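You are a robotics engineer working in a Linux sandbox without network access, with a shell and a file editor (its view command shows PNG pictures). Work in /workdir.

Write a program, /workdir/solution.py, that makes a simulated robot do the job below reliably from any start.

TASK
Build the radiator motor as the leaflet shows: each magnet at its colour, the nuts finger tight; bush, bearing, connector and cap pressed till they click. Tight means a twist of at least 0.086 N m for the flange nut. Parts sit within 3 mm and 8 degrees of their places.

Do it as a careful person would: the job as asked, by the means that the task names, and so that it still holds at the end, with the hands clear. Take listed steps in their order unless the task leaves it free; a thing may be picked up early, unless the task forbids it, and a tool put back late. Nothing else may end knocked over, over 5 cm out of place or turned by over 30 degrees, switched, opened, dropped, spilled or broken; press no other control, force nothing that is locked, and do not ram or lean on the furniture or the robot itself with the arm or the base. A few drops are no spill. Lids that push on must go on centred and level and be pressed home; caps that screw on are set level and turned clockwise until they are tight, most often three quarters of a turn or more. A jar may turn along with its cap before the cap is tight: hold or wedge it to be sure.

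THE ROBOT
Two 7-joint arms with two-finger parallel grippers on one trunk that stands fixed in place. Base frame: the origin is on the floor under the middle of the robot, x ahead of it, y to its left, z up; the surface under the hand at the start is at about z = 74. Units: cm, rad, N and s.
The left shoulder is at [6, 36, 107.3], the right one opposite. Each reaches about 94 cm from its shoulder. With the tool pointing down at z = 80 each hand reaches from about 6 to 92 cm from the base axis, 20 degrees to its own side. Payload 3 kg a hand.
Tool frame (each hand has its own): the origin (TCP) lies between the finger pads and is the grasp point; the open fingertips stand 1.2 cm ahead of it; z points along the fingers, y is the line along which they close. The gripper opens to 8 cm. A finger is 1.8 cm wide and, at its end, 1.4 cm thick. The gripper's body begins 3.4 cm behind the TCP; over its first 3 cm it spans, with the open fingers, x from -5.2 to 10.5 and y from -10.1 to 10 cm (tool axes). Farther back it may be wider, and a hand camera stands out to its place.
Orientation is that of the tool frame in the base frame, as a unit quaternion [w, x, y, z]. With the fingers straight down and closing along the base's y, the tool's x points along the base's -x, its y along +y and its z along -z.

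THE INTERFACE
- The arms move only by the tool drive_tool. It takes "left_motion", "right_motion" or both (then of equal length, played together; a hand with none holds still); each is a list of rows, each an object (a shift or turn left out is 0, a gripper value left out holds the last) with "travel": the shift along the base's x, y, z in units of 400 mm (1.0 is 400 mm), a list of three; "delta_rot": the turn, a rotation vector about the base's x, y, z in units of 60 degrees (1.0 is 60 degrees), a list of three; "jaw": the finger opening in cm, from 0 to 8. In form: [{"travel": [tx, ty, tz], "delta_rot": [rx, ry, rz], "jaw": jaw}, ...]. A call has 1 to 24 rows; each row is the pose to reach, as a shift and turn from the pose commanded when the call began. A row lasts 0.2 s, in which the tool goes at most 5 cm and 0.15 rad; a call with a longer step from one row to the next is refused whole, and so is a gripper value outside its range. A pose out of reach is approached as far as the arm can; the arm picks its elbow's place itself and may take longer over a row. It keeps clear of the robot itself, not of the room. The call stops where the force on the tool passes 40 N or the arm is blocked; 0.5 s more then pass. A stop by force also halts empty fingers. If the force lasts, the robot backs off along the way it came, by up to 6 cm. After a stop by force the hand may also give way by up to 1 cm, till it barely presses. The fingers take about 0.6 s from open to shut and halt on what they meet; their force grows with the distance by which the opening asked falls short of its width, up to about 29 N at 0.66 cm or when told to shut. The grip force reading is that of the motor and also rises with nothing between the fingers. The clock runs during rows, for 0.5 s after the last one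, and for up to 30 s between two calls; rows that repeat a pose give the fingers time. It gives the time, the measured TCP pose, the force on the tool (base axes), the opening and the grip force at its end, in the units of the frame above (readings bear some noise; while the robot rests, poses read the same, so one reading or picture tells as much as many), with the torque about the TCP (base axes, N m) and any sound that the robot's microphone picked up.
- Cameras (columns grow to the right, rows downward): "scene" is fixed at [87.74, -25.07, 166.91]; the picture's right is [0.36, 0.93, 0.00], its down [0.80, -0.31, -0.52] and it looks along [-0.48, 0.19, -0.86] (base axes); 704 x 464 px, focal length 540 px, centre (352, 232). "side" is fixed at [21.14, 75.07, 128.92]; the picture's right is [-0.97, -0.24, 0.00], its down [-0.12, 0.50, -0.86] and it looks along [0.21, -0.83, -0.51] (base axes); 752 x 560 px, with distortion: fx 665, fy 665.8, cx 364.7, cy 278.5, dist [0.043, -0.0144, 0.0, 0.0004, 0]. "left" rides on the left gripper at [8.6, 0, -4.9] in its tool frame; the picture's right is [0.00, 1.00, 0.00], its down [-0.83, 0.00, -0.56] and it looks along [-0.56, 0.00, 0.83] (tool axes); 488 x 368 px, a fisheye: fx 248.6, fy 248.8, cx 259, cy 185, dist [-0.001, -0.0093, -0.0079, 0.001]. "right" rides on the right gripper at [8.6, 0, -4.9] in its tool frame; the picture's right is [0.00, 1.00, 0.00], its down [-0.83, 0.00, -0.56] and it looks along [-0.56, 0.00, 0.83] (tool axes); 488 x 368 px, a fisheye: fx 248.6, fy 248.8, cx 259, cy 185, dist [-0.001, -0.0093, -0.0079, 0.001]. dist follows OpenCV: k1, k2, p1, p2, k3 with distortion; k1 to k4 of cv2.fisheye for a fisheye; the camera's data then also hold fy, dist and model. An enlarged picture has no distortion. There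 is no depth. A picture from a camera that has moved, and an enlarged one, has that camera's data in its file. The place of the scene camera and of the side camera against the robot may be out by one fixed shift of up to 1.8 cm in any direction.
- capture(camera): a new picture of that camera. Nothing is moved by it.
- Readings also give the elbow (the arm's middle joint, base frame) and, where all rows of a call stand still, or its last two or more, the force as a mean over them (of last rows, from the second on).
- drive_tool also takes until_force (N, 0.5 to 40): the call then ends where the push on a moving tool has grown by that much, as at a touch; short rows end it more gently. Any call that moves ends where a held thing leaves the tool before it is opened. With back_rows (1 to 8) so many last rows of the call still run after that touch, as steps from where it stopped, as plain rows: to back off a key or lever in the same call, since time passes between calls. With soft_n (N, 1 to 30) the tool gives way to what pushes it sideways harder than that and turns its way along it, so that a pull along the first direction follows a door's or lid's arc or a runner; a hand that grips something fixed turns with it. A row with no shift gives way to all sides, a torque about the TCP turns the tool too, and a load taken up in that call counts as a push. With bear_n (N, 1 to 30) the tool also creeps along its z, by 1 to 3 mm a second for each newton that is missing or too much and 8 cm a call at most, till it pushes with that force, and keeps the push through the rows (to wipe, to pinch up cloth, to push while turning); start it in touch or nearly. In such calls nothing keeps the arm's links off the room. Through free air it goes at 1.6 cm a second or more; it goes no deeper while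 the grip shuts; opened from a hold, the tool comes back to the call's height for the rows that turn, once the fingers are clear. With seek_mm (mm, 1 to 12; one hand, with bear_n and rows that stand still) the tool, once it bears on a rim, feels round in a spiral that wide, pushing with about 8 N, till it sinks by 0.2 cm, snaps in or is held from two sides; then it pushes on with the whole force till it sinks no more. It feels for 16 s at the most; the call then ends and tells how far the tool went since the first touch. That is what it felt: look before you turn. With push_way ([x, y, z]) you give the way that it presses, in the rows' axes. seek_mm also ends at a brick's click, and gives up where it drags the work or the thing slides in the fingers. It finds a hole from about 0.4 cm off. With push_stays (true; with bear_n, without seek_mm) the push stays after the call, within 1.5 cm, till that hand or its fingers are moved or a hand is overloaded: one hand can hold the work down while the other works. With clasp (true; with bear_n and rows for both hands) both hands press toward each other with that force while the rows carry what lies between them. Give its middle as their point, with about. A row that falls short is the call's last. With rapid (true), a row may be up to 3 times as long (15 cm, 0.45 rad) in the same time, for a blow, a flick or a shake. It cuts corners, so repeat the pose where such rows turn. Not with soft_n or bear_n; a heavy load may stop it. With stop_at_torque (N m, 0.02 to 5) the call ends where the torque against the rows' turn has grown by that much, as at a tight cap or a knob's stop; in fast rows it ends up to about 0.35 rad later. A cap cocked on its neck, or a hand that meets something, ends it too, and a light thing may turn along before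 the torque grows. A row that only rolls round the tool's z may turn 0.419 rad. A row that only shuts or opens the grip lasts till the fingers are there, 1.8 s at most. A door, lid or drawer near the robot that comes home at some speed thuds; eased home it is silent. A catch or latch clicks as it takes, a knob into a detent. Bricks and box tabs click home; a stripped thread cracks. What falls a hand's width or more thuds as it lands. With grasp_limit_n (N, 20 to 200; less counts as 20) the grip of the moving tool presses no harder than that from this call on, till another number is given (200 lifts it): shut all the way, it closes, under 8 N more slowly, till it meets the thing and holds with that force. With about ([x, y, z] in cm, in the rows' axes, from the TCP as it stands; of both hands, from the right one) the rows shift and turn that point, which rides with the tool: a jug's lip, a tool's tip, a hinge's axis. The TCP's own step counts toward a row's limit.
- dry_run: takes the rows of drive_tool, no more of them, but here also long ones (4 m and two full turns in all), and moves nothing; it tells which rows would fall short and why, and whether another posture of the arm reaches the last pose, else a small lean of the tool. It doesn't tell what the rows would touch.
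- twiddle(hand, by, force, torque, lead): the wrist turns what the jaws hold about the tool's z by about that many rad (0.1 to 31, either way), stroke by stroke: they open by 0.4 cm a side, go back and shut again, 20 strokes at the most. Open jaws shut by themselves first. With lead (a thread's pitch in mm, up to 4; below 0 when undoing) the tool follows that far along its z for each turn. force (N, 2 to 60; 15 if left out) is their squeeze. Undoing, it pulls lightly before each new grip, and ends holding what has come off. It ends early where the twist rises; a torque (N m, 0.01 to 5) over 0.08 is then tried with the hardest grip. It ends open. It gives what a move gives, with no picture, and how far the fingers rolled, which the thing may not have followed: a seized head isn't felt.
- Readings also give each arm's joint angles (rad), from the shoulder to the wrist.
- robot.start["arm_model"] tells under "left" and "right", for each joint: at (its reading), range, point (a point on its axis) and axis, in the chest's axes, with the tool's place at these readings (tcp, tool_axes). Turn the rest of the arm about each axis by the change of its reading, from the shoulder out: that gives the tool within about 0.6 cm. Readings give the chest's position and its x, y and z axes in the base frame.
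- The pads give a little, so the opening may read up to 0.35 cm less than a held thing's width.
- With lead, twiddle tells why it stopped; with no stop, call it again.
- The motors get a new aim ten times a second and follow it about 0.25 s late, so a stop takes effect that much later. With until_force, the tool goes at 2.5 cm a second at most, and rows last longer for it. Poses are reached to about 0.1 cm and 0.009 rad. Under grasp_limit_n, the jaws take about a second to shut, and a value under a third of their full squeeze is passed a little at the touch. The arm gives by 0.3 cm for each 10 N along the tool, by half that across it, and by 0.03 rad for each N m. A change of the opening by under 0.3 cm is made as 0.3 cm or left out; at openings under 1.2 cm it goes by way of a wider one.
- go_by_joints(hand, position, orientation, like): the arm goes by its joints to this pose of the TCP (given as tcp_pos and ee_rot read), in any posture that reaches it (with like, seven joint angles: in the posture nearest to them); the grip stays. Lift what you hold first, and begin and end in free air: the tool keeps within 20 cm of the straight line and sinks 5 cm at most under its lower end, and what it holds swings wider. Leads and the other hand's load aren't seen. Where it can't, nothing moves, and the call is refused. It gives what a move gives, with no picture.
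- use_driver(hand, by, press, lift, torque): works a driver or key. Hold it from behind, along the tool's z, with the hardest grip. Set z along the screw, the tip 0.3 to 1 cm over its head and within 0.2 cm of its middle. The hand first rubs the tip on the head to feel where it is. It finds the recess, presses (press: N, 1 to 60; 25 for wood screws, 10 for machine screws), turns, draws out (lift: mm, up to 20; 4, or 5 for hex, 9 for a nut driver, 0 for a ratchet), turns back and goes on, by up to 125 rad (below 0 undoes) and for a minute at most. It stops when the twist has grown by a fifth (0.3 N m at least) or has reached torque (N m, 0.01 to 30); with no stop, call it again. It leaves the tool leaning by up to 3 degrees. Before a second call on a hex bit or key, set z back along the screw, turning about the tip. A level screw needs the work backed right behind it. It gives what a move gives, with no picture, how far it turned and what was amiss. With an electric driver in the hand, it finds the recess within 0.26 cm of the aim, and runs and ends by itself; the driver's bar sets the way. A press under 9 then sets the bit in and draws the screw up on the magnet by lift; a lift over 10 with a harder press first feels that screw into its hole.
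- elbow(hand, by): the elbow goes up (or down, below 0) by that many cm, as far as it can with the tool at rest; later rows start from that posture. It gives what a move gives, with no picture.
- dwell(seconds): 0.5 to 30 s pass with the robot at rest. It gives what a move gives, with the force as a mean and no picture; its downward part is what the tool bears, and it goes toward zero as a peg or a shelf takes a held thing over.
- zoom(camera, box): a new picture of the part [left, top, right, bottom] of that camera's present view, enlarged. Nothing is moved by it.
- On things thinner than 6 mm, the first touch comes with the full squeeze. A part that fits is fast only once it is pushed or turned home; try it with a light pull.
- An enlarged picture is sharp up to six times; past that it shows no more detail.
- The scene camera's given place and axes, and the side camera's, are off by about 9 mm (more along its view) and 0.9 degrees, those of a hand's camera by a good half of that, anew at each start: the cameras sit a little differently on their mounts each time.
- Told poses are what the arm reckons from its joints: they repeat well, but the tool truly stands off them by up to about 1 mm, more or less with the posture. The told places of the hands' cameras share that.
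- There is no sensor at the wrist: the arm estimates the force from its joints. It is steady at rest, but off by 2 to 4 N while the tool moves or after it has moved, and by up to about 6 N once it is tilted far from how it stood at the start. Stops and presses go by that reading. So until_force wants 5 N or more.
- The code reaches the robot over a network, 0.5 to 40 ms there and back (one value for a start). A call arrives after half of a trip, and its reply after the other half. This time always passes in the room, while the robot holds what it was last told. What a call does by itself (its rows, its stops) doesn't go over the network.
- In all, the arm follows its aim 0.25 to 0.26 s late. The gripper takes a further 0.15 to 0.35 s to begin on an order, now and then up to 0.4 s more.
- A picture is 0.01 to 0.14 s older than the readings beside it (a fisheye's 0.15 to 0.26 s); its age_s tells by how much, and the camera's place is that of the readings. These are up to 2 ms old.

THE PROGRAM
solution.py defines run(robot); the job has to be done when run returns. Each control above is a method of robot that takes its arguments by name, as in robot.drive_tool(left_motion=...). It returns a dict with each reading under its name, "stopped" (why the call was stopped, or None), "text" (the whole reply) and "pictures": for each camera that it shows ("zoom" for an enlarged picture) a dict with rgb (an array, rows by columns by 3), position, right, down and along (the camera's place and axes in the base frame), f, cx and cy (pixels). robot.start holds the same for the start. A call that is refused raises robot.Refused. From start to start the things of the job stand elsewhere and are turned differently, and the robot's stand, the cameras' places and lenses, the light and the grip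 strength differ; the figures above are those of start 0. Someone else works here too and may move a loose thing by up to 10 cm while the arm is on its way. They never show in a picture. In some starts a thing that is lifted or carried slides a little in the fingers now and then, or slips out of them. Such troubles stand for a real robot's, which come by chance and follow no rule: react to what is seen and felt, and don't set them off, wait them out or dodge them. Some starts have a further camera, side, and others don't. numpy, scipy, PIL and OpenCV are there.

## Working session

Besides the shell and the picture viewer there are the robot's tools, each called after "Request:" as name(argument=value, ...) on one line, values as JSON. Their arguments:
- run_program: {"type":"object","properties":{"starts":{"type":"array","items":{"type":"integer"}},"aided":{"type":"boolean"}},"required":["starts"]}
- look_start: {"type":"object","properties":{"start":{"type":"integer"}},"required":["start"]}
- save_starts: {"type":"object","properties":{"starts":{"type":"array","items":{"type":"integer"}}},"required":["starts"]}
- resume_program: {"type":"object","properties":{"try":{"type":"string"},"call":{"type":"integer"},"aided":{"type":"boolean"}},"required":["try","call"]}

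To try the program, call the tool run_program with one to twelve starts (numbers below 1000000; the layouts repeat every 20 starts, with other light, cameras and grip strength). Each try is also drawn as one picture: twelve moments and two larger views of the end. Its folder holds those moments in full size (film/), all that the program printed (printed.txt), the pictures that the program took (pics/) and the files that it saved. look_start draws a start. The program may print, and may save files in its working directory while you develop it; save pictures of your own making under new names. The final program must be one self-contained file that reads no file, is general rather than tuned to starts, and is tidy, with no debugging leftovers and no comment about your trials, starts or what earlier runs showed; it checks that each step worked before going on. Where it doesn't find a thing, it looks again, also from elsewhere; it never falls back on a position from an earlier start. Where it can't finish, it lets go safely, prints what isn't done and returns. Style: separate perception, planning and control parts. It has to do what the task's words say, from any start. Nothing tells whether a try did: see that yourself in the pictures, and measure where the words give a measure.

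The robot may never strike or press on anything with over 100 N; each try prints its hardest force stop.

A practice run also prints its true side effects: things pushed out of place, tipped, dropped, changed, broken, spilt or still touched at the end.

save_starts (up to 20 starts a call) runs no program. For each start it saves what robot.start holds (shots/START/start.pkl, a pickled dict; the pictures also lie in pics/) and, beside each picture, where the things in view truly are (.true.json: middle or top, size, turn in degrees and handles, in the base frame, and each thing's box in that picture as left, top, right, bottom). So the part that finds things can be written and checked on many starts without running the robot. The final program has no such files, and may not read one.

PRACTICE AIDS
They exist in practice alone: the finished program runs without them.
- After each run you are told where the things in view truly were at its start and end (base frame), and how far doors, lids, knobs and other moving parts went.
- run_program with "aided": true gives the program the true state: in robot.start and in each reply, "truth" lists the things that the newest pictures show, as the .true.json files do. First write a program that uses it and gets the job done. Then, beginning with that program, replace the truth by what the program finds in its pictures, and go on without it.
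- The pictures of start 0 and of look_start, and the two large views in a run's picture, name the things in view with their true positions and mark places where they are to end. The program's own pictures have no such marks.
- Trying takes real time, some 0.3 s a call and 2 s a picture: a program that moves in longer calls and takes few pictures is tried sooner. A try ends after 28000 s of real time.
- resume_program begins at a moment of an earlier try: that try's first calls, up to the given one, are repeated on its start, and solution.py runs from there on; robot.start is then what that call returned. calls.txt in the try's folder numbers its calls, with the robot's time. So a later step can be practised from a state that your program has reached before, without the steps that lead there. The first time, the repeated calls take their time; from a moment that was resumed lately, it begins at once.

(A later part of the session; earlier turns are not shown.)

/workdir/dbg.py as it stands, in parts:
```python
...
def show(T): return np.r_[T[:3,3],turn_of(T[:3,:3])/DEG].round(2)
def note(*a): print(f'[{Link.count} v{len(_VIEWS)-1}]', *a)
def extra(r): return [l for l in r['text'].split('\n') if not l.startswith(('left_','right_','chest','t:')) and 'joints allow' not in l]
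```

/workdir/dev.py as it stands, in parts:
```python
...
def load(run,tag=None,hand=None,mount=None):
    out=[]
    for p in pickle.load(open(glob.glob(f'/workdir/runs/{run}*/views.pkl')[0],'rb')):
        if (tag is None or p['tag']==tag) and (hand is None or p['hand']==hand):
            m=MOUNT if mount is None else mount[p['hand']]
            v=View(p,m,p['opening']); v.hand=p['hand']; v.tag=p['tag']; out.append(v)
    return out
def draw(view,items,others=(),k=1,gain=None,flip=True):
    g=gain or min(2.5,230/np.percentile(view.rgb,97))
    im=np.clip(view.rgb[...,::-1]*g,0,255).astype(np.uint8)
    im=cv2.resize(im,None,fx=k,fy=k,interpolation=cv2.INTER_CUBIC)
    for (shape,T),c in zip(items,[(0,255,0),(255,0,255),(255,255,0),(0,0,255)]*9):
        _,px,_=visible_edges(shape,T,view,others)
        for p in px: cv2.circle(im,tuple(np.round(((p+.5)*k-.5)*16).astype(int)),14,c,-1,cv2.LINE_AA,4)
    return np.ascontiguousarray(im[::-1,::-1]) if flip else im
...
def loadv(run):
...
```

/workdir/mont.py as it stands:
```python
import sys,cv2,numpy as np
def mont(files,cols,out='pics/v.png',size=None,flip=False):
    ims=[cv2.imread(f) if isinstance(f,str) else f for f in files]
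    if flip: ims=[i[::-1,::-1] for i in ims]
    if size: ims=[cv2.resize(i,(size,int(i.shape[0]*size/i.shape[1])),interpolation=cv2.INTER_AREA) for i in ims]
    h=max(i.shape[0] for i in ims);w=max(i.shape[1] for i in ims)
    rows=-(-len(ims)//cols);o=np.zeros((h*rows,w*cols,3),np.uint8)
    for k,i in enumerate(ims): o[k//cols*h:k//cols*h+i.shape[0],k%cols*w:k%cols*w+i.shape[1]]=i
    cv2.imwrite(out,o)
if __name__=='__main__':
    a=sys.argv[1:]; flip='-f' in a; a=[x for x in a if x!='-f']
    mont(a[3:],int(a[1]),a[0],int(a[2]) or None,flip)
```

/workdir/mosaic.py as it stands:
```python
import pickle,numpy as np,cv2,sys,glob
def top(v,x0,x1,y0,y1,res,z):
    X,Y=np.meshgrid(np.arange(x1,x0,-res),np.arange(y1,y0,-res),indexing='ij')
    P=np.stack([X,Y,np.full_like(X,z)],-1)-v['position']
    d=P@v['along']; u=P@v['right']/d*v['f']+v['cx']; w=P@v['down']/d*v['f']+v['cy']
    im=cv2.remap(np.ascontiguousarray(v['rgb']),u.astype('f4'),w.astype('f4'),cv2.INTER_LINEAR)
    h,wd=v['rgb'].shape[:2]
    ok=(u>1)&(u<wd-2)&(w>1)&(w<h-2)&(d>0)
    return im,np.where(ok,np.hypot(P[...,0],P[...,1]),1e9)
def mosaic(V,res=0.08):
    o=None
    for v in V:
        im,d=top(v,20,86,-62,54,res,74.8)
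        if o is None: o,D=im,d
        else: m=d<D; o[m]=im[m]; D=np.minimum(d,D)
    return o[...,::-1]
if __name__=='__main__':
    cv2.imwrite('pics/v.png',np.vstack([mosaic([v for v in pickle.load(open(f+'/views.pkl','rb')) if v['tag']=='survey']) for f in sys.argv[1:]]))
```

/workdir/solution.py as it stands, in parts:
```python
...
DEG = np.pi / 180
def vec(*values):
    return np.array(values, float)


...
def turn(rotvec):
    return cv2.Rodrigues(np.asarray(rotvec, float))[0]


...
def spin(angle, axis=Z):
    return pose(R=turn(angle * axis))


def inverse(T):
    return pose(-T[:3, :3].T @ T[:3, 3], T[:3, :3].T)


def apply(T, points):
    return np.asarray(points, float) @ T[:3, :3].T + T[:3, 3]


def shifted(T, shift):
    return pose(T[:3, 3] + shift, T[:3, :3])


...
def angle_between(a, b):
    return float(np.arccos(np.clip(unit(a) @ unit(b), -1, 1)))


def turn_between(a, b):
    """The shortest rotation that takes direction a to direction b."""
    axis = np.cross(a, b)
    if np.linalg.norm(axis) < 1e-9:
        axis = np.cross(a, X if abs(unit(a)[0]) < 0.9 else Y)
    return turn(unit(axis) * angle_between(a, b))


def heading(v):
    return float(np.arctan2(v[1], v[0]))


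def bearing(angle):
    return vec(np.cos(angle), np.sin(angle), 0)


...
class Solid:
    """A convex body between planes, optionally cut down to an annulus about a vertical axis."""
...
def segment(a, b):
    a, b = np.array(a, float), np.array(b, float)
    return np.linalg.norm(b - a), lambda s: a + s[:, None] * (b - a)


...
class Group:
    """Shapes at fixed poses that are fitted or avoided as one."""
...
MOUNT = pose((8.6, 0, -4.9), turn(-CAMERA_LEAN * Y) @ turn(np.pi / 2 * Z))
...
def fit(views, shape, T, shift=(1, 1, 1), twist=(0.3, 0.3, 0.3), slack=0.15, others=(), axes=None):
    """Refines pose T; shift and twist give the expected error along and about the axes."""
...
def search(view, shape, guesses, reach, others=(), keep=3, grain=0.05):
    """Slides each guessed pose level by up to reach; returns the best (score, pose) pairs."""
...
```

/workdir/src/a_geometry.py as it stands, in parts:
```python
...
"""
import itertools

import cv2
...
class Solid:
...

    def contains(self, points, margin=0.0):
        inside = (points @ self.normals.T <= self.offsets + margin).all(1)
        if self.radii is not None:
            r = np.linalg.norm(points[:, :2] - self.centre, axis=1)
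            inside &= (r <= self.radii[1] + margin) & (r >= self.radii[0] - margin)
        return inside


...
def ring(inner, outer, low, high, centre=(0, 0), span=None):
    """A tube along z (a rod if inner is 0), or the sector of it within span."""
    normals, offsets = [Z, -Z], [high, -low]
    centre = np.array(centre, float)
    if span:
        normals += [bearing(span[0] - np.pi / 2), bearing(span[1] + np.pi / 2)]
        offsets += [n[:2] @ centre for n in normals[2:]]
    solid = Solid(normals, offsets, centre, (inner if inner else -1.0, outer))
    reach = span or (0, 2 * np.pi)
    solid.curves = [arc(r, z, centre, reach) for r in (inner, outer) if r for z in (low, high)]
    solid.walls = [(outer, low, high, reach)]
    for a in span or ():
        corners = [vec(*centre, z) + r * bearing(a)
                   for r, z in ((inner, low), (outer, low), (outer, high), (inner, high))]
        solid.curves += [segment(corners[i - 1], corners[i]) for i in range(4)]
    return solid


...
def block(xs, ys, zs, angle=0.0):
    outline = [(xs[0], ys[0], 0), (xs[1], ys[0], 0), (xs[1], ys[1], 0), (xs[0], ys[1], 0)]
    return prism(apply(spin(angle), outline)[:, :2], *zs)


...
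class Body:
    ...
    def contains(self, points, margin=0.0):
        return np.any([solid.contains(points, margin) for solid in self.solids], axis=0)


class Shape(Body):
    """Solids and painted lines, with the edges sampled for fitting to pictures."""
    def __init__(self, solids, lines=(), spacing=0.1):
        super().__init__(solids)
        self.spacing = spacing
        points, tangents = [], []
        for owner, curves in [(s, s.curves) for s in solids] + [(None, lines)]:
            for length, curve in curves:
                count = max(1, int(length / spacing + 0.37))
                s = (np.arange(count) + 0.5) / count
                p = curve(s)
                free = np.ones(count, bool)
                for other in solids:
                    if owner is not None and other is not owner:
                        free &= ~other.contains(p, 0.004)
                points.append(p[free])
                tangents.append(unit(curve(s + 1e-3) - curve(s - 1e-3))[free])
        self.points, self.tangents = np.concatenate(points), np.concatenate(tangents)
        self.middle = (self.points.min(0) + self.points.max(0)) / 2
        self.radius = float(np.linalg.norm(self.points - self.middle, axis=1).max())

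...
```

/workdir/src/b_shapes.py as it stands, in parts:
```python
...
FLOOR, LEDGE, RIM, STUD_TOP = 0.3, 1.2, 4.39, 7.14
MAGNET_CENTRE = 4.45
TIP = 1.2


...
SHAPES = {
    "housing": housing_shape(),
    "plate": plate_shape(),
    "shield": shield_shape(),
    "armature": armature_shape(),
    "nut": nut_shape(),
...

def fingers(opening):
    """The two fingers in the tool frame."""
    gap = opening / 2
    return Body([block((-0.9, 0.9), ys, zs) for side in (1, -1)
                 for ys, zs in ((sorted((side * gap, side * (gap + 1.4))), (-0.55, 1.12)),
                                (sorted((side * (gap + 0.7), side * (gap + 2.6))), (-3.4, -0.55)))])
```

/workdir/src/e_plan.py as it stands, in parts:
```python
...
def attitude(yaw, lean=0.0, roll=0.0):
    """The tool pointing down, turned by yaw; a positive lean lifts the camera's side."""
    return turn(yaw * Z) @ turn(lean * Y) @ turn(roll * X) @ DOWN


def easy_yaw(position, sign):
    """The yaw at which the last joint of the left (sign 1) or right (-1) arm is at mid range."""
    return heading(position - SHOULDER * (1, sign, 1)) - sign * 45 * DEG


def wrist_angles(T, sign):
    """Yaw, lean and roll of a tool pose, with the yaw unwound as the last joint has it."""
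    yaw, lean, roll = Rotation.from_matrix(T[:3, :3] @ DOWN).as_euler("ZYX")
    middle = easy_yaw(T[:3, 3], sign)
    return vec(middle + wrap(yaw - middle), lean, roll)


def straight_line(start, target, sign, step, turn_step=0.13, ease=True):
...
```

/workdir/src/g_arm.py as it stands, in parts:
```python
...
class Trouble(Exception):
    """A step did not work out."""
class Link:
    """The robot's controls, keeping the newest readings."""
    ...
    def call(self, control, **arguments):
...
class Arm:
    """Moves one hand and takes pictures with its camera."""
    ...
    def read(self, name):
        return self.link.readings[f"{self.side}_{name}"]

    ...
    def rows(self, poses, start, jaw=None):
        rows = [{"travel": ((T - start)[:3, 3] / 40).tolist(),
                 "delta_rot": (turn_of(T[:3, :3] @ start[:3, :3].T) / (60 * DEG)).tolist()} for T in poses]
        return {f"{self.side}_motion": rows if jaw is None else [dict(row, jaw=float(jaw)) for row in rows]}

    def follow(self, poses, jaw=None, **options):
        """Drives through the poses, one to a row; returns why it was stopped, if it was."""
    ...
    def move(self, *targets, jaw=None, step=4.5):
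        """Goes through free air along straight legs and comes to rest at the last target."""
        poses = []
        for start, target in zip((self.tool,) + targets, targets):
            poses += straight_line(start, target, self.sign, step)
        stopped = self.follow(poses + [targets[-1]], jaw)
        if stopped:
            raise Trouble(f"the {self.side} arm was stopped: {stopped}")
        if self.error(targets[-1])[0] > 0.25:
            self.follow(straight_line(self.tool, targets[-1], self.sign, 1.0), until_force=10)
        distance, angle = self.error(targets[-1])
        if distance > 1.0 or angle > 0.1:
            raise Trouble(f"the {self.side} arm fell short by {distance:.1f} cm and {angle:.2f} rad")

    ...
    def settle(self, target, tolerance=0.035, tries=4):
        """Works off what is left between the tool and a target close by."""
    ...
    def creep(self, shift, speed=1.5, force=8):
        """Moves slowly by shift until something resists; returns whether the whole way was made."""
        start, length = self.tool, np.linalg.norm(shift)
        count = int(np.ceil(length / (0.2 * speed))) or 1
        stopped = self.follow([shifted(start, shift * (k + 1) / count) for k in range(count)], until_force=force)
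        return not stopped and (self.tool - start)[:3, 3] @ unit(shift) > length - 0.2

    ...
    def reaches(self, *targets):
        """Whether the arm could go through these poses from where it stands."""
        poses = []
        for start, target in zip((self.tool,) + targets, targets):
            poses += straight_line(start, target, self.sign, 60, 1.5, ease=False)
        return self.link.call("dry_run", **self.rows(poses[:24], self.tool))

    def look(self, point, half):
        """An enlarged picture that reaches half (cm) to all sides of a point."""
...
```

View /workdir/pics/v.png

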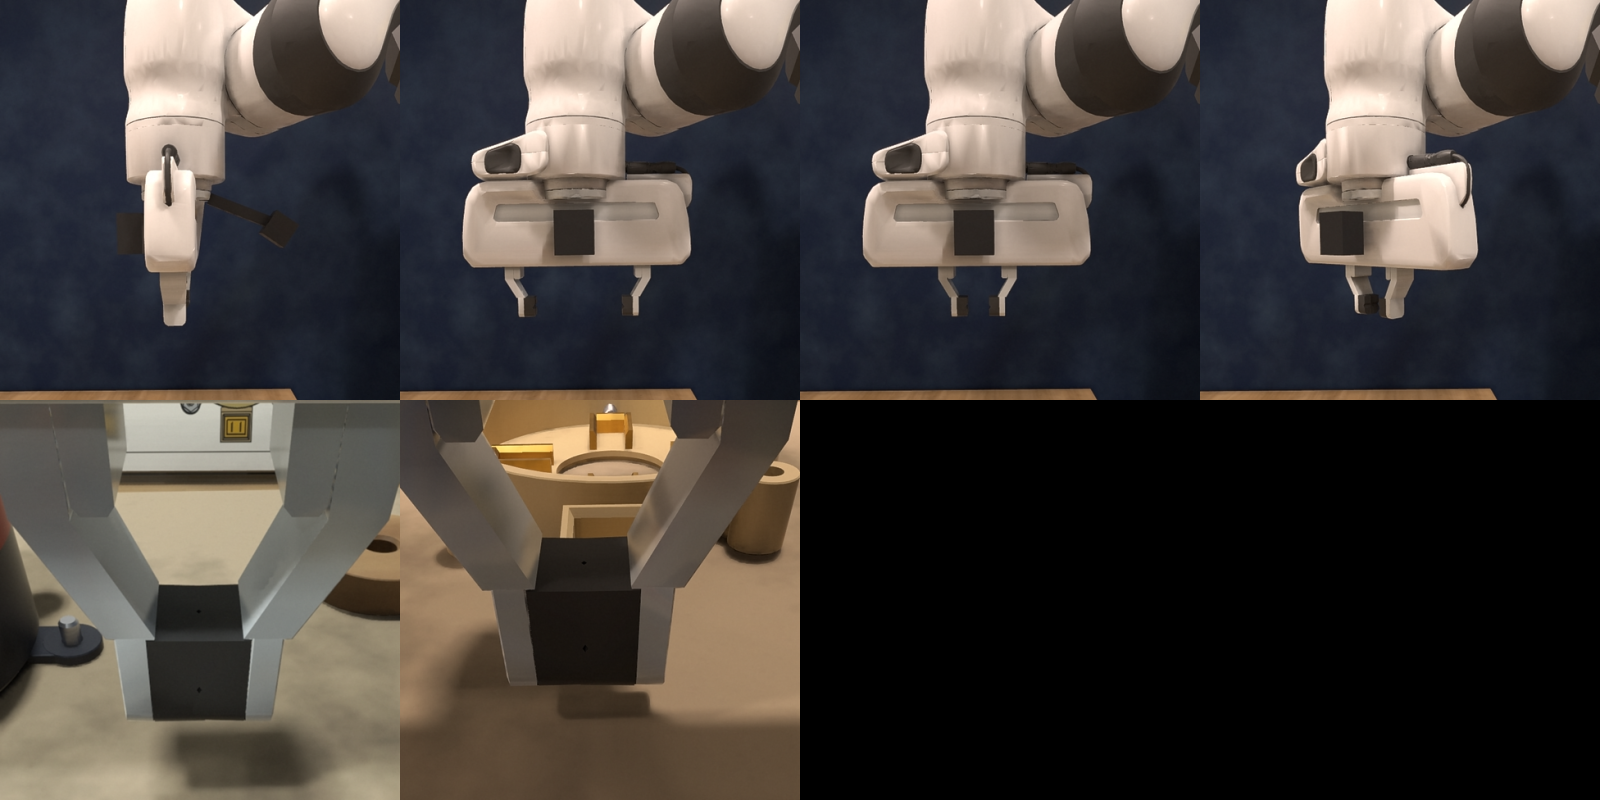

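```bash
cd /workdir && python3 - <<'E'
import re
s=open('src/a_geometry.py').read()
s=s.replace('''    def contains(self, points, margin=0.0):
        inside = (points @ self.normals.T <= self.offsets + margin).all(1)
        if self.radii is not None:
            r = np.linalg.norm(points[:, :2] - self.centre, axis=1)
            inside &= (r <= self.radii[1] + margin) & (r >= self.radii[0] - margin)
        return inside
''','''    def distance(self, points):
        """How far each point is outside at least; negative inside."""
        gap = (points @ self.normals.T - self.offsets).max(1)
        if self.radii is None:
            return gap
        r = np.linalg.norm(points[:, :2] - self.centre, axis=1)
        return np.maximum(gap, np.maximum(r - self.radii[1], self.radii[0] - r))
''')
s=s.replace('''    def contains(self, points, margin=0.0):
        return np.any([solid.contains(points, margin) for solid in self.solids], axis=0)
''','''    def distance(self, points):
        return np.min([solid.distance(points) for solid in self.solids], axis=0)
''')
s=s.replace("free &= ~other.contains(p, 0.004)","free &= other.distance(p) > 0.004")
s=s.replace("(inner if inner else -1.0, outer)","(inner if inner else -9.0, outer)")
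s=s.replace("import itertools\n","import functools\nimport itertools\n")
open('src/a_geometry.py','w').write(s)
s=open('src/b_shapes.py').read()
i=s.index('def fingers(opening)')
s=s[:i]+'''def fingers(opening):
    """The two fingers in the tool frame."""
    return finger_shape(round(opening, 1))


@functools.lru_cache(None)
def finger_shape(opening):
    steps = (((0, 1.4), (-0.55, TIP)), ((0.3, 2.0), (-1.3, -0.55)), ((0.7, 2.65), (-3.4, -1.3)))
    return Shape([block((-0.9, 0.9), sorted(side * (opening / 2 + y) for y in ys), zs)
                  for side in (1, -1) for ys, zs in steps], spacing=0.3)


HAND = Shape([block((-1.95, 1.95), (-10.3, 10.3), (-6, -3.4)), block((-2.6, 2.6), (-10.5, 10.5), (-13, -6.01)),
              block((-5.4, -2.61), (-1.9, 1.9), (-8.1, -4.3)), block((2.61, 7.5), (-0.7, 0.7), (-10, -6.6)),
              block((7.7, 10.6), (-1.5, 1.5), (-8, -5.6)), block((9.2, 10.0), (-1.5, 1.5), (-5.59, -4.8)),
              ring(0, 5, -24, -13.01)], spacing=0.8)
'''
s=s.replace("TIP = 1.2\n","TIP = 1.23\n")
open('src/b_shapes.py','w').write(s)
E
cat > t2.py <<'E'
from dev import *
C=pickle.load(open('cal1.pkl','rb')); print(type(C), C.keys() if hasattr(C,'keys') else len(C))
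V=load('006_start0'); print([(v.hand,v.tag,v.eye.round(0)) for v in V])
E
python3 t2.py; python3 mosaic.py runs/006_start0 runs/006_start2
```

```text
<class 'tuple'> 2
[('right', 'survey', array([ 38., -44., 108.])), ('right', 'survey', array([ 66., -44., 108.])), ('right', 'survey', array([ 66., -20., 108.])), ('right', 'survey', array([ 38., -20., 108.])), ('left', 'survey', array([ 38.,  36., 108.])), ('left', 'survey', array([ 62.,  36., 108.])), ('left', 'survey', array([ 62.,   8., 108.])), ('left', 'survey', array([ 38.,   8., 108.]))]
```

View /workdir/pics/v.png

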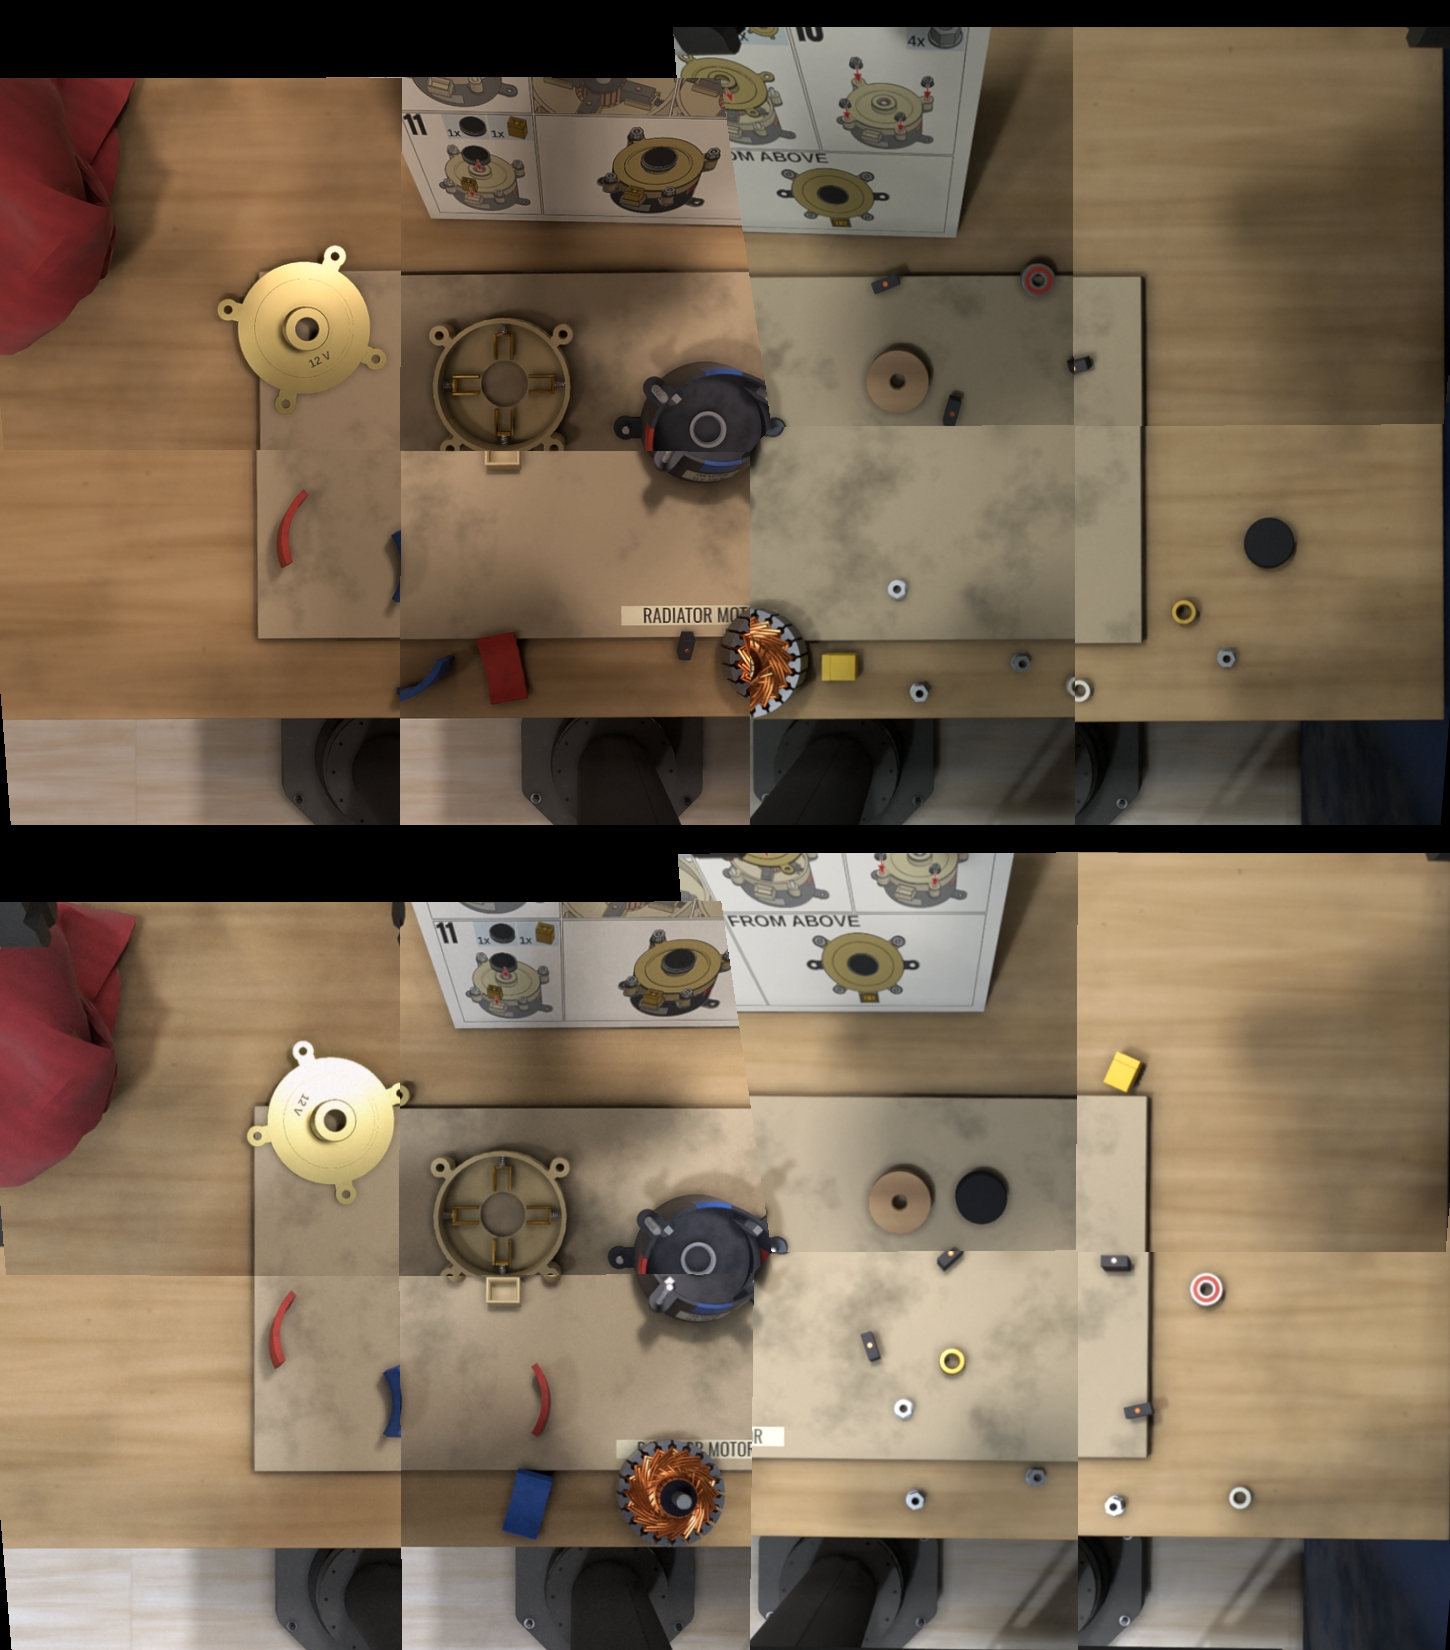

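```bash
cd /workdir && cat >> src/b_shapes.py <<'E'

# The work place, in the housing's frame; the leaflet and its stand, from the middle of its foot.
MAT_X, MAT_Y, MAT_HEIGHT = (-17.3, 11.9), (-35.4, 35.4), 0.9
MAT = Shape([block(MAT_X, MAT_Y, (-MAT_HEIGHT - 1, 0))], spacing=0.4)
TABLE = Shape([block((-23.7, 50), (-59.6, 80), (-9, -MAT_HEIGHT))], spacing=3)
SURROUNDINGS = Shape([block((1, 40), (46, 80), (-1, 9)), block((-60, 50), (-75, -63), (-1, 60))], spacing=1.5)
LEAFLET_WIDTH, LEAFLET_LENGTH, LEAFLET_SLOPE = 42.0, 29.7, 62 * DEG


def leaflet_shape():
    top = LEAFLET_LENGTH * bearing(LEAFLET_SLOPE)[[0, 2, 1]]
    solid = Solid([turn(-LEAFLET_SLOPE * Y) @ Z, X, Y, -Y, Z, -Z],
                  [0, top[0] + 6, LEAFLET_WIDTH / 2, LEAFLET_WIDTH / 2, top[2], 0])
    side = LEAFLET_WIDTH / 2 * Y
    solid.curves = [segment(-side, side), segment(side, side + top), segment(-side, top - side),
                    segment(top - side, top + side)]
    return Shape([solid], spacing=0.5)


LEAFLET = leaflet_shape()
SHAPES["stand"] = Shape([ring(0.55, 2.5, 0, 1.1)])
E
cat > src/d_know.py <<'E'


# =============================================================================
# Perception: what is known about the bench
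# =============================================================================

class Thing:
    """A part as it was last seen."""

    def __init__(self, kind, T, match=0.0, colour=None):
        self.kind, self.pose, self.match, self.colour = kind, T, match, colour
        self.shape = SHAPES[kind]

    @property
    def middle(self):
        return apply(self.pose, self.shape.middle)

    @property
    def tilt(self):
        return angle_between(self.pose[:3, 2], Z)


class Bench:
    """The housing, the parts built into it (in its frame) and the things that lie about."""

    def __init__(self, housing, leaflet):
        self.housing, self.leaflet = housing, leaflet
        self.built = [Thing("housing", pose())]
        self.loose = []

    def motor(self):
        return Group((thing.shape, thing.pose) for thing in self.built)

    def local(self, point):
        return apply(inverse(self.housing), point)

    def level(self, point):
        """The height of the mat or the table under a point."""
        x, y, _ = self.local(point)
        on_mat = MAT_X[0] < x < MAT_X[1] and MAT_Y[0] < y < MAT_Y[1]
        return self.housing[2, 3] - (0 if on_mat else MAT_HEIGHT)

    def ground(self):
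        return [(TABLE, self.housing), (MAT, self.housing)]

    def bodies(self, without=None):
        """Everything that stands on the table, as (shape, pose) pairs."""
        return ([(thing.shape, self.housing @ thing.pose) for thing in self.built]
                + [(thing.shape, thing.pose) for thing in self.loose if thing is not without]
                + [(LEAFLET, self.leaflet), (SURROUNDINGS, self.housing)])
E
cat >> src/e_plan.py <<'E'


class Space:
    """Obstacles, and the room that they leave to a hand."""

    def __init__(self, bodies):
        self.bodies = [(shape, inverse(T), apply(T, shape.points), apply(T, shape.middle)) for shape, T in bodies]

    def gap(self, shape, T, limit):
        """The distance between the obstacles and a shape at T, if less than limit."""
        points, centre = apply(T, shape.points), apply(T, shape.middle)
        for other, back, corners, middle in self.bodies:
            if np.linalg.norm(middle - centre) > other.radius + shape.radius + limit:
                continue
            near = points[np.linalg.norm(points - middle, axis=1) < other.radius + limit]
            if len(near):
                limit = min(limit, other.distance(apply(back, near)).min())
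            near = corners[np.linalg.norm(corners - centre, axis=1) < shape.radius + limit]
            if len(near):
                limit = min(limit, shape.distance(apply(inverse(T), near)).min())
        return limit

    def room(self, tool, opening, limit=0.6):
        """The gap at the fingers, or that at the hand's body less a margin, whichever is smaller."""
        return self.gap(fingers(opening), tool, self.gap(HAND, tool, limit + 0.4) - 0.4)


class Grip:
    """A way to hold a part: the tool's pose in the part's frame and the width between the pads."""

    def __init__(self, tool, width):
        self.tool, self.width = tool, width
        self.opened = max(width + 0.8, 1.4)


def grips_from_above(height, width, angles, centre=(0, 0)):
    """Grips along the part's axis with the fingertips at that height above its base."""
    return [Grip(pose((*centre, height + TIP), attitude(a)), width) for a in angles]


ROUND = np.arange(24) * 15 * DEG
HALVES = vec(0, np.pi)
GRIPS = {
    "bush": grips_from_above(0.57, 2.0, ROUND),
    "magnet": grips_from_above(2.25, 0.6, HALVES + np.pi / 2, (-0.04, 0)),
    "armature": grips_from_above(4.25, 2.73, ROUND),
    "plate": [grip for a in (0, np.pi / 2, -np.pi / 2)
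              for grip in grips_from_above(0.95, 0.43, HALVES + a + np.pi / 2, 4.83 * bearing(a)[:2])],
    "brush": grips_from_above(0.6, 0.88, HALVES),
    "spacer": grips_from_above(0.17, 1.7, ROUND),
    "bearing": grips_from_above(0.2, 2.6, ROUND),
    "shield": grips_from_above(0.5, 3.22, ROUND),
    "nut": grips_from_above(0.27, 1.21, np.arange(6) * 60 * DEG),
    "cap": grips_from_above(0.2, 4.0, ROUND),
    "connector": grips_from_above(1.5, 1.95, HALVES),
}
SYMMETRY = {"plate": [0], "shield": [0], "magnet": [0], "brush": HALVES, "connector": HALVES}


def strain(tool, sign):
    """How far towards its end stop the last joint is turned, from 0 to about 1."""
    return abs(wrist_angles(tool, sign)[0] - easy_yaw(tool[:3, 3], sign)) / (160 * DEG)


def merit(tool, opening, sign, space, ground):
    """How good a pose is for the hand to work at; None if it cannot."""
    if strain(tool, sign) > 0.93 or ground.room(tool, opening, 0.1) < 0.08:
        return None
    room = min(space.room(tool @ pose(-back * Z), opening) for back in (0, 1.2, 3))
    return None if room < 0.03 else room - 0.3 * strain(tool, sign) ** 2


def best(options):
    """The option of highest merit among (merit, option) pairs, or None."""
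    options = [pair for pair in options if pair[0] is not None]
    return max(options, key=lambda pair: pair[0])[1] if options else None


def seatings(kind, seat, grip, sign, space, ground):
    """The poses, alike but for a turn, that a held part may take at its seat, with their merits."""
    poses = [seat @ spin(a) for a in SYMMETRY.get(kind, ROUND)]
    return [(merit(T @ grip.tool, grip.width + 0.5, sign, space, ground), T) for T in poses]


def route(start, target, sign, opening, space, floor):
    """Waypoints up, across at least at height floor, and down, that keep clear of the obstacles."""
    for height, pull in ((0, 0), (0, 8), (6, 8), (12, 12), (20, 14)):
        z = max(floor + height, min(start[2, 3], target[2, 3]))
        over = [shifted(T, max(z - T[2, 3], 0) * Z) for T in (start, target)]
        if pull:
            over[1:1] = [shifted(T, -pull * X * (T[0, 3] > 45)) for T in over]
        legs = [T for a, b in zip(over, over[1:]) for T in straight_line(a, b, sign, 2.5, 0.25, ease=False)]
        if all(space.room(T, opening) >= 0.5 for T in legs):
            return over + [target]
    return None
E
python3 - <<'E'
s=open('/workdir/src/g_arm.py').read()
s=s.replace('''        return self.link.call("dry_run", **self.rows(poses[:24], self.tool))
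''','''        return "fall short" not in self.link.call("dry_run", **self.rows(poses[:24], self.tool))["text"]
''')
s=s.replace('''        for start, target in zip((self.tool,) + targets, targets):
            poses += straight_line(start, target, self.sign, step)
''','''        for start, target in zip((self.tool,) + targets, targets):
            if not np.allclose(start, target, atol=1e-3):
                poses += straight_line(start, target, self.sign, step)
''')
open('/workdir/src/g_arm.py','w').write(s)
E
cat > src/h_job.py <<'E'


# =============================================================================
# Control: handling parts
# =============================================================================

class Hold:
    """A part in a hand, with its pose in the tool frame."""

    def __init__(self, arm, thing, grip):
        self.arm, self.thing, self.grip = arm, thing, grip
        self.inside = inverse(grip.tool)

    @property
    def pose(self):
        return self.arm.tool @ self.inside

    def tool_for(self, T):
        return T @ inverse(self.inside)


class Handler:
    """Takes, carries and offers up parts."""

    def __init__(self, link):
        self.link = link
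        self.arms = [Arm(link, "left"), Arm(link, "right")]
        self.bench = None

    @property
    def cruise(self):
        """The TCP's height for crossing the bench."""
        return self.bench.housing[2, 3] + 12

    def travel(self, arm, target, jaw=None, hang=0.0):
        waypoints = route(arm.tool, target, arm.sign, max(arm.opening, jaw or 0), Space(self.bench.bodies()),
                          self.cruise + hang)
        if waypoints is None:
            raise Trouble("there is no free way for the hand")
        arm.move(*waypoints, jaw=jaw)

    def take(self, arm, thing):
        space, ground = Space(self.bench.bodies(thing)), Space(self.bench.ground())
        choose = lambda: best((merit(thing.pose @ g.tool, g.opened, arm.sign, space, ground), g) for g in GRIPS[thing.kind])
        grip = choose()
        R = attitude(wrist_angles(thing.pose @ grip.tool, arm.sign)[0])
        above = pose(thing.middle - R @ MOUNT[:3, 3], R)
        above[2, 3] = self.cruise + max(thing.shape.radius - 3, 0)
        self.travel(arm, above, jaw=max(grip.opened, 3))
        views = [arm.look(thing.middle, thing.shape.radius + 2)]
        guess = search(views[0], thing.shape, [thing.pose @ spin(a * DEG) for a in (-6, 0, 6)], 1.5, keep=1)[0][1]
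        thing.pose, thing.match = fit(views, thing.shape, guess, (1, 1, 0.1), (0.05, 0.05, 0.3))
        note("top", show(thing.pose), round(thing.match, 2))
        grip = choose()
        self.travel(arm, thing.pose @ grip.tool @ pose(-3.5 * Z))
        views.append(arm.look(thing.middle, thing.shape.radius + 0.7))
        thing.pose, thing.match = fit(views, thing.shape, thing.pose, (1, 1, 0.3), (0.05, 0.05, 0.3))
        note("two", show(thing.pose), round(thing.match, 2))
        if thing.tilt < 3 * DEG:
            thing.pose = pose(thing.pose[:3, 3], turn_between(thing.pose[:3, 2], Z) @ thing.pose[:3, :3])
        tool = thing.pose @ grip.tool
        clear = max(thing.shape.points[:, 2].max() - grip.tool[2, 3] + TIP, 0) + 0.4
        arm.move(tool @ pose(-min(clear, 3) * Z), jaw=grip.opened)
        arm.settle(tool @ pose(-min(clear, 3) * Z), 0.06, 2)
        ok = arm.creep((tool - arm.tool)[:3, 3], 2.5)
        arm.settle(tool, 0.05, 2)
        note("at grasp", ok, (inverse(tool) @ arm.tool)[:3, 3], arm.force)
        hold = Hold(arm, thing, grip)
        hold.inside = inverse(arm.tool) @ thing.pose
        arm.grip(0)
        note("shut", arm.opening, arm.read("grasp_force"), arm.force)
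        self.bench.loose.remove(thing)
        return hold

    def see_held(self, hold, others=()):
        arm, shape = hold.arm, hold.thing.shape
        view = arm.look(apply(hold.pose, shape.middle), shape.radius + 0.6)
        T, match = fit([view], shape, view.tool @ hold.inside, (0.2, 0.1, 0.1), (0.03, 0.05, 0.03), 0.12,
                       others, view.tool[:3, :3])
        note("held", show(inverse(view.tool) @ T @ inverse(hold.inside)), (inverse(view.tool) @ T - hold.inside)[:3, 3], round(match, 2))
        hold.inside = inverse(view.tool) @ T
        return view

    def see_motor(self, arm, hold=None):
        view = arm.look(apply(self.bench.housing, 4 * Z), 9)
        others = [(hold.thing.shape, view.tool @ hold.inside)] if hold else []
        T, match = fit([view], self.bench.motor(), self.bench.housing, (0.15, 0.15, 0.1), (0.005, 0.005, 0.01), 0.12, others)
        note("motor", show(T), round(match, 2), (view.tool - arm.tool)[:3, 3])
        return arm.tool @ inverse(view.tool) @ T

    def offer(self, hold, seat, height):
        """Brings the held part to that height over its seat; returns the tool's pose when seated."""
        arm, bench = hold.arm, self.bench
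        hang = max(hold.grip.tool[2, 3] - TIP, 0)
        end = shifted(seat, (1.1 if hold.thing.kind == "magnet" else 0) * Z)
        T = best(seatings(hold.thing.kind, bench.housing @ end, hold.grip, arm.sign,
                          Space(bench.bodies()), Space(bench.ground())))
        seat = shifted(inverse(bench.housing) @ T, (seat - end)[:3, 3])
        self.travel(arm, hold.tool_for(shifted(bench.housing @ seat, (height + 0.6) * Z)), hang=hang)
        self.see_held(hold, bench.bodies())
        housing = self.see_motor(arm, hold)
        tool = hold.tool_for(housing @ seat)
        arm.settle(shifted(tool, (height + 0.2) * Z))
        note("offered", show(arm.tool @ inverse(tool))[3:], (arm.tool - tool)[:3, 3])
        return tool, seat
E
cat > e3.py <<'E'
ML=np.array([[-0.00746, -0.82405, -0.56646, 8.32116], [0.9999, -0.013, 0.00575, -0.23855], [-0.01211, -0.56636, 0.82407, -4.169], [0.0, 0.0, 0.0, 1.0]])
MR=np.array([[0.00029, -0.82797, -0.56077, 8.25189], [1.0, 0.00104, -0.00102, -0.02653], [0.00142, -0.56077, 0.82797, -4.93646], [0.0, 0.0, 0.0, 1.0]])
def setup(robot):
    h=Handler(Link(robot)); L,R=h.arms; L.mount,R.mount=ML,MR; L.bias=vec(0.02,0.2,0.07)
    b=h.bench=Bench(pose((52.15,-1.85,75.0),turn(0.2*DEG*Z)),pose((68,-0.8,74),turn(-2*DEG*Z)))
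    def add(name,kind,x,y,z,yaw=0,R=None):
        t=Thing(kind,pose((x,y,z+0.08),turn(yaw*DEG*Z)@(np.eye(3) if R is None else R))); t.name=name; b.loose.append(t); N[name]=t
    add('bush','bush',37.6,-40.8,74); add('spacer','spacer',31.3,-32.4,74); add('bearing','bearing',63.8,-29,74.9)
    add('b1','brush',57.2,-32.5,74.9,-75); add('b2','brush',63.6,-17.1,74.9,-68); add('b3','brush',53.6,-22.2,74.9,164)
    add('n1','nut',39.1,-18,74.9,0); add('n2','nut',30.8,-19.7,74,0); add('n3','nut',33,-27.7,74); add('n4','nut',33.3,-44.1,74)
    add('cap','cap',43.05,-47.6,74); add('armature','armature',33.7,-7,74); add('plate','plate',55.6,13.47,74.9,0); add('shield','shield',59.67,30.04,74.9,26)
    add('conn','connector',33,-14.45,74.7,0,turn(-90*DEG*X)@turn(90*DEG*Z))
    add('stand','stand',56.2,-17.7,74.9)
    for n,x,y,z,a in (('r1',43.3,31.3,74.9,77),('u1',40.6,22.5,74.9,-90),('u2',31.9,20,74,-147)):
        p=vec(x,y,0)+0.38*bearing(a*DEG); add(n,'magnet',p[0],p[1],z,a)
    return h,L,R,b
N={}
def down(arm,tool,force=6,speed=1.0,extra_depth=0.1):
    ok=arm.creep(((tool-arm.tool)[2,3]-extra_depth)*Z,speed,force); note('down',ok,(arm.tool-tool)[:3,3],arm.force,arm.opening,arm.link.readings['stopped'],extra(arm.link.readings))
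    return ok
def press(arm,n,rows=8,**o):
    s=arm.follow([arm.tool]*rows,bear_n=n,**o); note('press',n,s,arm.tool[:3,3],arm.force,arm.opening,extra(arm.link.readings))
E
cat > x.py <<'E'
def run(robot):
    h,L,R,b=setup(robot)
    hold=h.take(R,N['bush'])
    tool,seat=h.offer(hold,pose(FLOOR*Z),0.5)
    h.see_held(hold,b.bodies())
    down(R,tool); h.see_held(hold,b.bodies())
    press(R,12); h.see_held(hold,b.bodies()); press(R,28); h.see_held(hold,b.bodies())
    R.grip(2.8); R.move(shifted(R.tool,5*Z)); v=R.look(apply(b.housing,Z),3)
    T,m=fit([v],SHAPES['bush'],b.housing@seat,(.2,.2,.2),(.05,.05,0),0.15,b.bodies()); note('bush',show(inverse(b.housing)@T),m)
E
cat > mk.sh <<'E'
cat src/*.py dbg.py e3.py ${1:-x.py} > solution.py; python3 -c "import solution"
E
sh mk.sh; python3 - <<'E'
from solution import *
class Rb: pass
import time
b=Bench(pose((52.15,-1.85,75.0)),pose((68,-0.8,74)))
t=time.time(); sp=Space(b.bodies()); gr=Space(b.ground())
for m,T in seatings('bush',b.housing@pose(FLOOR*Z),GRIPS['bush'][0],-1,sp,gr): print(None if m is None else round(m,2),round(heading(T[:3,0])/DEG),end='; ')
print(time.time()-t)
E
```

```text
-0.01 0; None 15; None 30; None 45; None 60; None 75; 0.07 90; None 105; None 120; None 135; None 150; None 165; -0.04 180; None -165; None -150; None -135; None -120; None -105; None -90; None -75; None -60; None -45; None -30; None -15; 0.127288818359375
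```

Request:
resume_program(try="009_start0", call=24)

```text
start 0: the program ran to its end; ended at 71 s after 27 calls; force stops 0; side effects: none; picture: runs/010_start0/film.png
truly, at the start (base frame, cm): red field magnet middle [43.3, 31.3, 76.3], turned 77.0 degrees; blue field magnet middle [40.6, 22.5, 76.3], turned -90.0 degrees; red field magnet middle [32.8, 13.8, 74.7], turned 10.0 degrees; blue field magnet middle [31.9, 20.0, 75.4], turned -147.0 degrees; rewound armature middle [33.7, -7.0, 77.5], turned -2.0 degrees; brush plate middle [54.5, 13.5, 75.7], turned -90.0 degrees; carbon brush middle [57.2, -32.5, 75.4], turned -75.0 degrees; carbon brush middle [34.4, -0.4, 75.1], turned 177.0 degrees; carbon brush middle [63.6, -17.1, 75.4], turned -68.0 degrees; carbon brush middle [53.6, -22.2, 75.4], turned 164.0 degrees; nylon spacer middle [31.3, -32.4, 74.3], turned -118.0 degrees; motor end shield middle [59.5, 30.0, 75.7], turned -64.0 degrees; bronze bush middle [37.6, -40.8, 74.5], turned 112.0 degrees; shaft bearing middle [63.8, -29.0, 75.3], turned 56.0 degrees; flange nut middle [39.1, -18.0, 75.3], turned -90.0 degrees; flange nut middle [30.8, -19.7, 74.4], turned 4.0 degrees
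truly, at the end (base frame, cm): red field magnet middle [43.3, 31.3, 76.3], turned 77.0 degrees; blue field magnet middle [40.6, 22.5, 76.3], turned -90.0 degrees; red field magnet middle [32.8, 13.8, 74.6], turned 10.0 degrees; blue field magnet middle [31.9, 20.0, 75.4], turned -147.0 degrees; rewound armature middle [33.7, -7.0, 77.5], turned -2.0 degrees; brush plate middle [54.5, 13.5, 75.7], turned -90.0 degrees; carbon brush middle [57.2, -32.5, 75.4], turned -75.0 degrees; carbon brush middle [34.4, -0.4, 75.1], turned 178.0 degrees; carbon brush middle [63.6, -17.1, 75.4], turned -68.0 degrees; carbon brush middle [53.6, -22.2, 75.4], turned 164.0 degrees; nylon spacer middle [31.3, -32.4, 74.3], turned -118.0 degrees; motor end shield middle [59.5, 30.1, 75.7], turned -64.0 degrees; bronze bush middle [52.1, -2.0, 75.8], turned 164.0 degrees; shaft bearing middle [63.8, -29.0, 75.3], turned 56.0 degrees; flange nut middle [39.1, -18.0, 75.3], turned -90.0 degrees; flange nut middle [30.8, -19.7, 74.4], turned 4.0 degrees
[4 v0] top [ 37.62 -40.79  74.15  -0.33   0.23  -6.04] 0.84
[6 v1] two [ 37.6  -40.78  74.1    0.17   1.01  -6.51] 0.64
[9 v1] at grasp True [-0.01 -0.03 -0.03] [-1.7 -0.5  2.2]
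[10 v1] shut 1.85 28.6 [-1.7 -0.4  2.3]
[12 v2] held [-0.1  -0.04  0.06  0.19 -0.34  0.  ] [-0.11 -0.04  0.06] 0.74
[13 v3] motor [52.12 -1.86 74.99 -0.05  0.    0.39] 0.61 [-0.    0.    0.01]
[16 v3] offered [-0.07 -0.    0.36] [-0.02 -0.02  0.66]
[17 v4] held [-0.04 -0.    0.03  0.06 -0.24 -0.  ] [-0.05 -0.    0.03] 0.74
[18 v4] down False [-0.    0.05  0.07] [-1.9 -1.   1.8] 1.85 stopped in row 4 (right hand): the force on the tool changed by as much as was asked; the commanded pose now lies on the row's line, as far along as the tool got ['heard: snap', "stopped in row 4 (right hand): the force on the tool changed by as much as was asked; the commanded pose now lies on the row's line, as far along as the tool got"]
[19 v5] held [ 0.09  0.01 -0.07  0.09  0.17  0.  ] [ 0.1   0.   -0.07] 0.77
[20 v5] press 12 None [52.1  -1.88 77.23] [-4.5 -3.1 10.1] 1.85 []
[21 v6] held [-0.   -0.    0.   -0.03  0.03 -0.  ] [-0.  0.  0.] 0.76
[22 v6] press 28 None [52.08 -1.81 77.01] [-7.7 -5.5 26.2] 1.85 []
[23 v7] held [ 0.1   0.05 -0.03  0.34  0.13  0.01] [ 0.1   0.04 -0.03] 0.35
[27 v8] bush [-0.05 -0.04  0.37 -0.09  0.32 45.  ] 0.7795735377211799
```

```bash
cd /workdir && cat > vv.py <<'E'
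import sys
from dev import *
run=sys.argv[1]; V=loadv(run); idx=[i for a in sys.argv[4:] for i in (range(int(a.split('-')[0]),int(a.split('-')[1])+1) if '-' in a else [int(a)])] or range(len(V))
ims=[]
for i in idx:
    if i>=len(V): continue
    im=draw(V[i],[]); cv2.putText(im,f'{i} {V[i].tag}',(5,28),0,1,(0,255,255),2); ims.append(im)
mont(ims,int(sys.argv[2]),size=int(sys.argv[3]))
E
python3 vv.py 010 5 300; grep -n "^#\|^t:" runs/010_start0/replies.txt | cut -c1-150 | paste - - | head -30
```

```text
1:#1 capture {'camera': 'left'}	3:#2 capture {'camera': 'right'}
5:#3 drive_tool {'right_motion': (8, [3.03, 3.64, -14.93], 3.0)}	6:t: 45.5
26:#4 zoom {'camera': 'right', 'box': [212.33326876671484, 0.0, 300.660002828164, 76.25700316008397]}	28:#5 drive_tool {'right_motion': (9, [-7.32, -4.41, -7.6], None)}
29:t: 48.1	49:#6 zoom {'camera': 'right', 'box': [227.91881435279353, 176.04056544722215, 298.1164553480251, 246.2382064424537]}
51:#7 drive_tool {'right_motion': (4, [-0.13, 0.02, -2.76], 2.8)}	52:t: 49.5
72:#8 drive_tool {'right_motion': (1, [0.07, -0.03, -0.06], None)}	73:t: 50.2
93:#9 drive_tool {'right_motion': (2, [-0.05, -0.01, -0.76], None), 'until_force': 8}	94:t: 51.1
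114:#10 drive_tool {'right_motion': (2, [0.0, 0.0, 0.0], 0.0)}	115:t: 52.7
137:#11 drive_tool {'right_motion': (23, [14.55, 38.96, 2.3], None)}	138:t: 58.1
158:#12 zoom {'camera': 'right', 'box': [219.664375592757, 225.3321301453344, 301.1741235184439, 306.84187807102126]}	160:#13 zoom {'camera': 'right', 'box': [75.96117269314215, 127.7818606371739, 443.96117269314215, 368.0]}
162:#14 drive_tool {'right_motion': (1, [-0.04, -0.15, -0.33], None)}	163:t: 59.0
183:#15 drive_tool {'right_motion': (1, [0.06, -0.01, -0.05], None)}	184:t: 59.7
204:#16 drive_tool {'right_motion': (1, [-0.04, 0.05, 0.03], None)}	205:t: 60.5
225:#17 zoom {'camera': 'right', 'box': [219.09416927441032, 226.14334290954469, 299.70129893855835, 306.7504725736927]}	227:#18 drive_tool {'right_motion': (4, [0.0, 0.0, -0.76], None), 'until_force': 6}
228:t: 62.1	250:#19 zoom {'camera': 'right', 'box': [219.23382482361936, 226.41343098030117, 299.4172781207427, 306.59688427742446]}
252:#20 drive_tool {'right_motion': (8, [0.0, 0.0, 0.0], None), 'bear_n': 12}	253:t: 64.3
275:#21 zoom {'camera': 'right', 'box': [218.8717832164033, 225.88469767003073, 299.92849433175047, 306.9414087853779]}	277:#22 drive_tool {'right_motion': (8, [0.0, 0.0, 0.0], None), 'bear_n': 28}
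278:t: 66.5	300:#23 zoom {'camera': 'right', 'box': [218.88373081702997, 225.83910862872932, 299.92433596886605, 306.8797137805654]}
302:#24 drive_tool {'right_motion': (2, [0.0, 0.0, 0.0], 2.8)}	303:t: 68.8
325:#25 drive_tool {'right_motion': (5, [0.0, 0.0, 5.0], None)}	326:t: 70.3
346:#26 drive_tool {'right_motion': (2, [-0.06, 0.13, 1.04], None), 'until_force': 10}	347:t: 71.2
367:#27 zoom {'camera': 'right', 'box': [205.03303453848497, 146.5897973635327, 312.16894934643466, 253.7257121714824]}	
```

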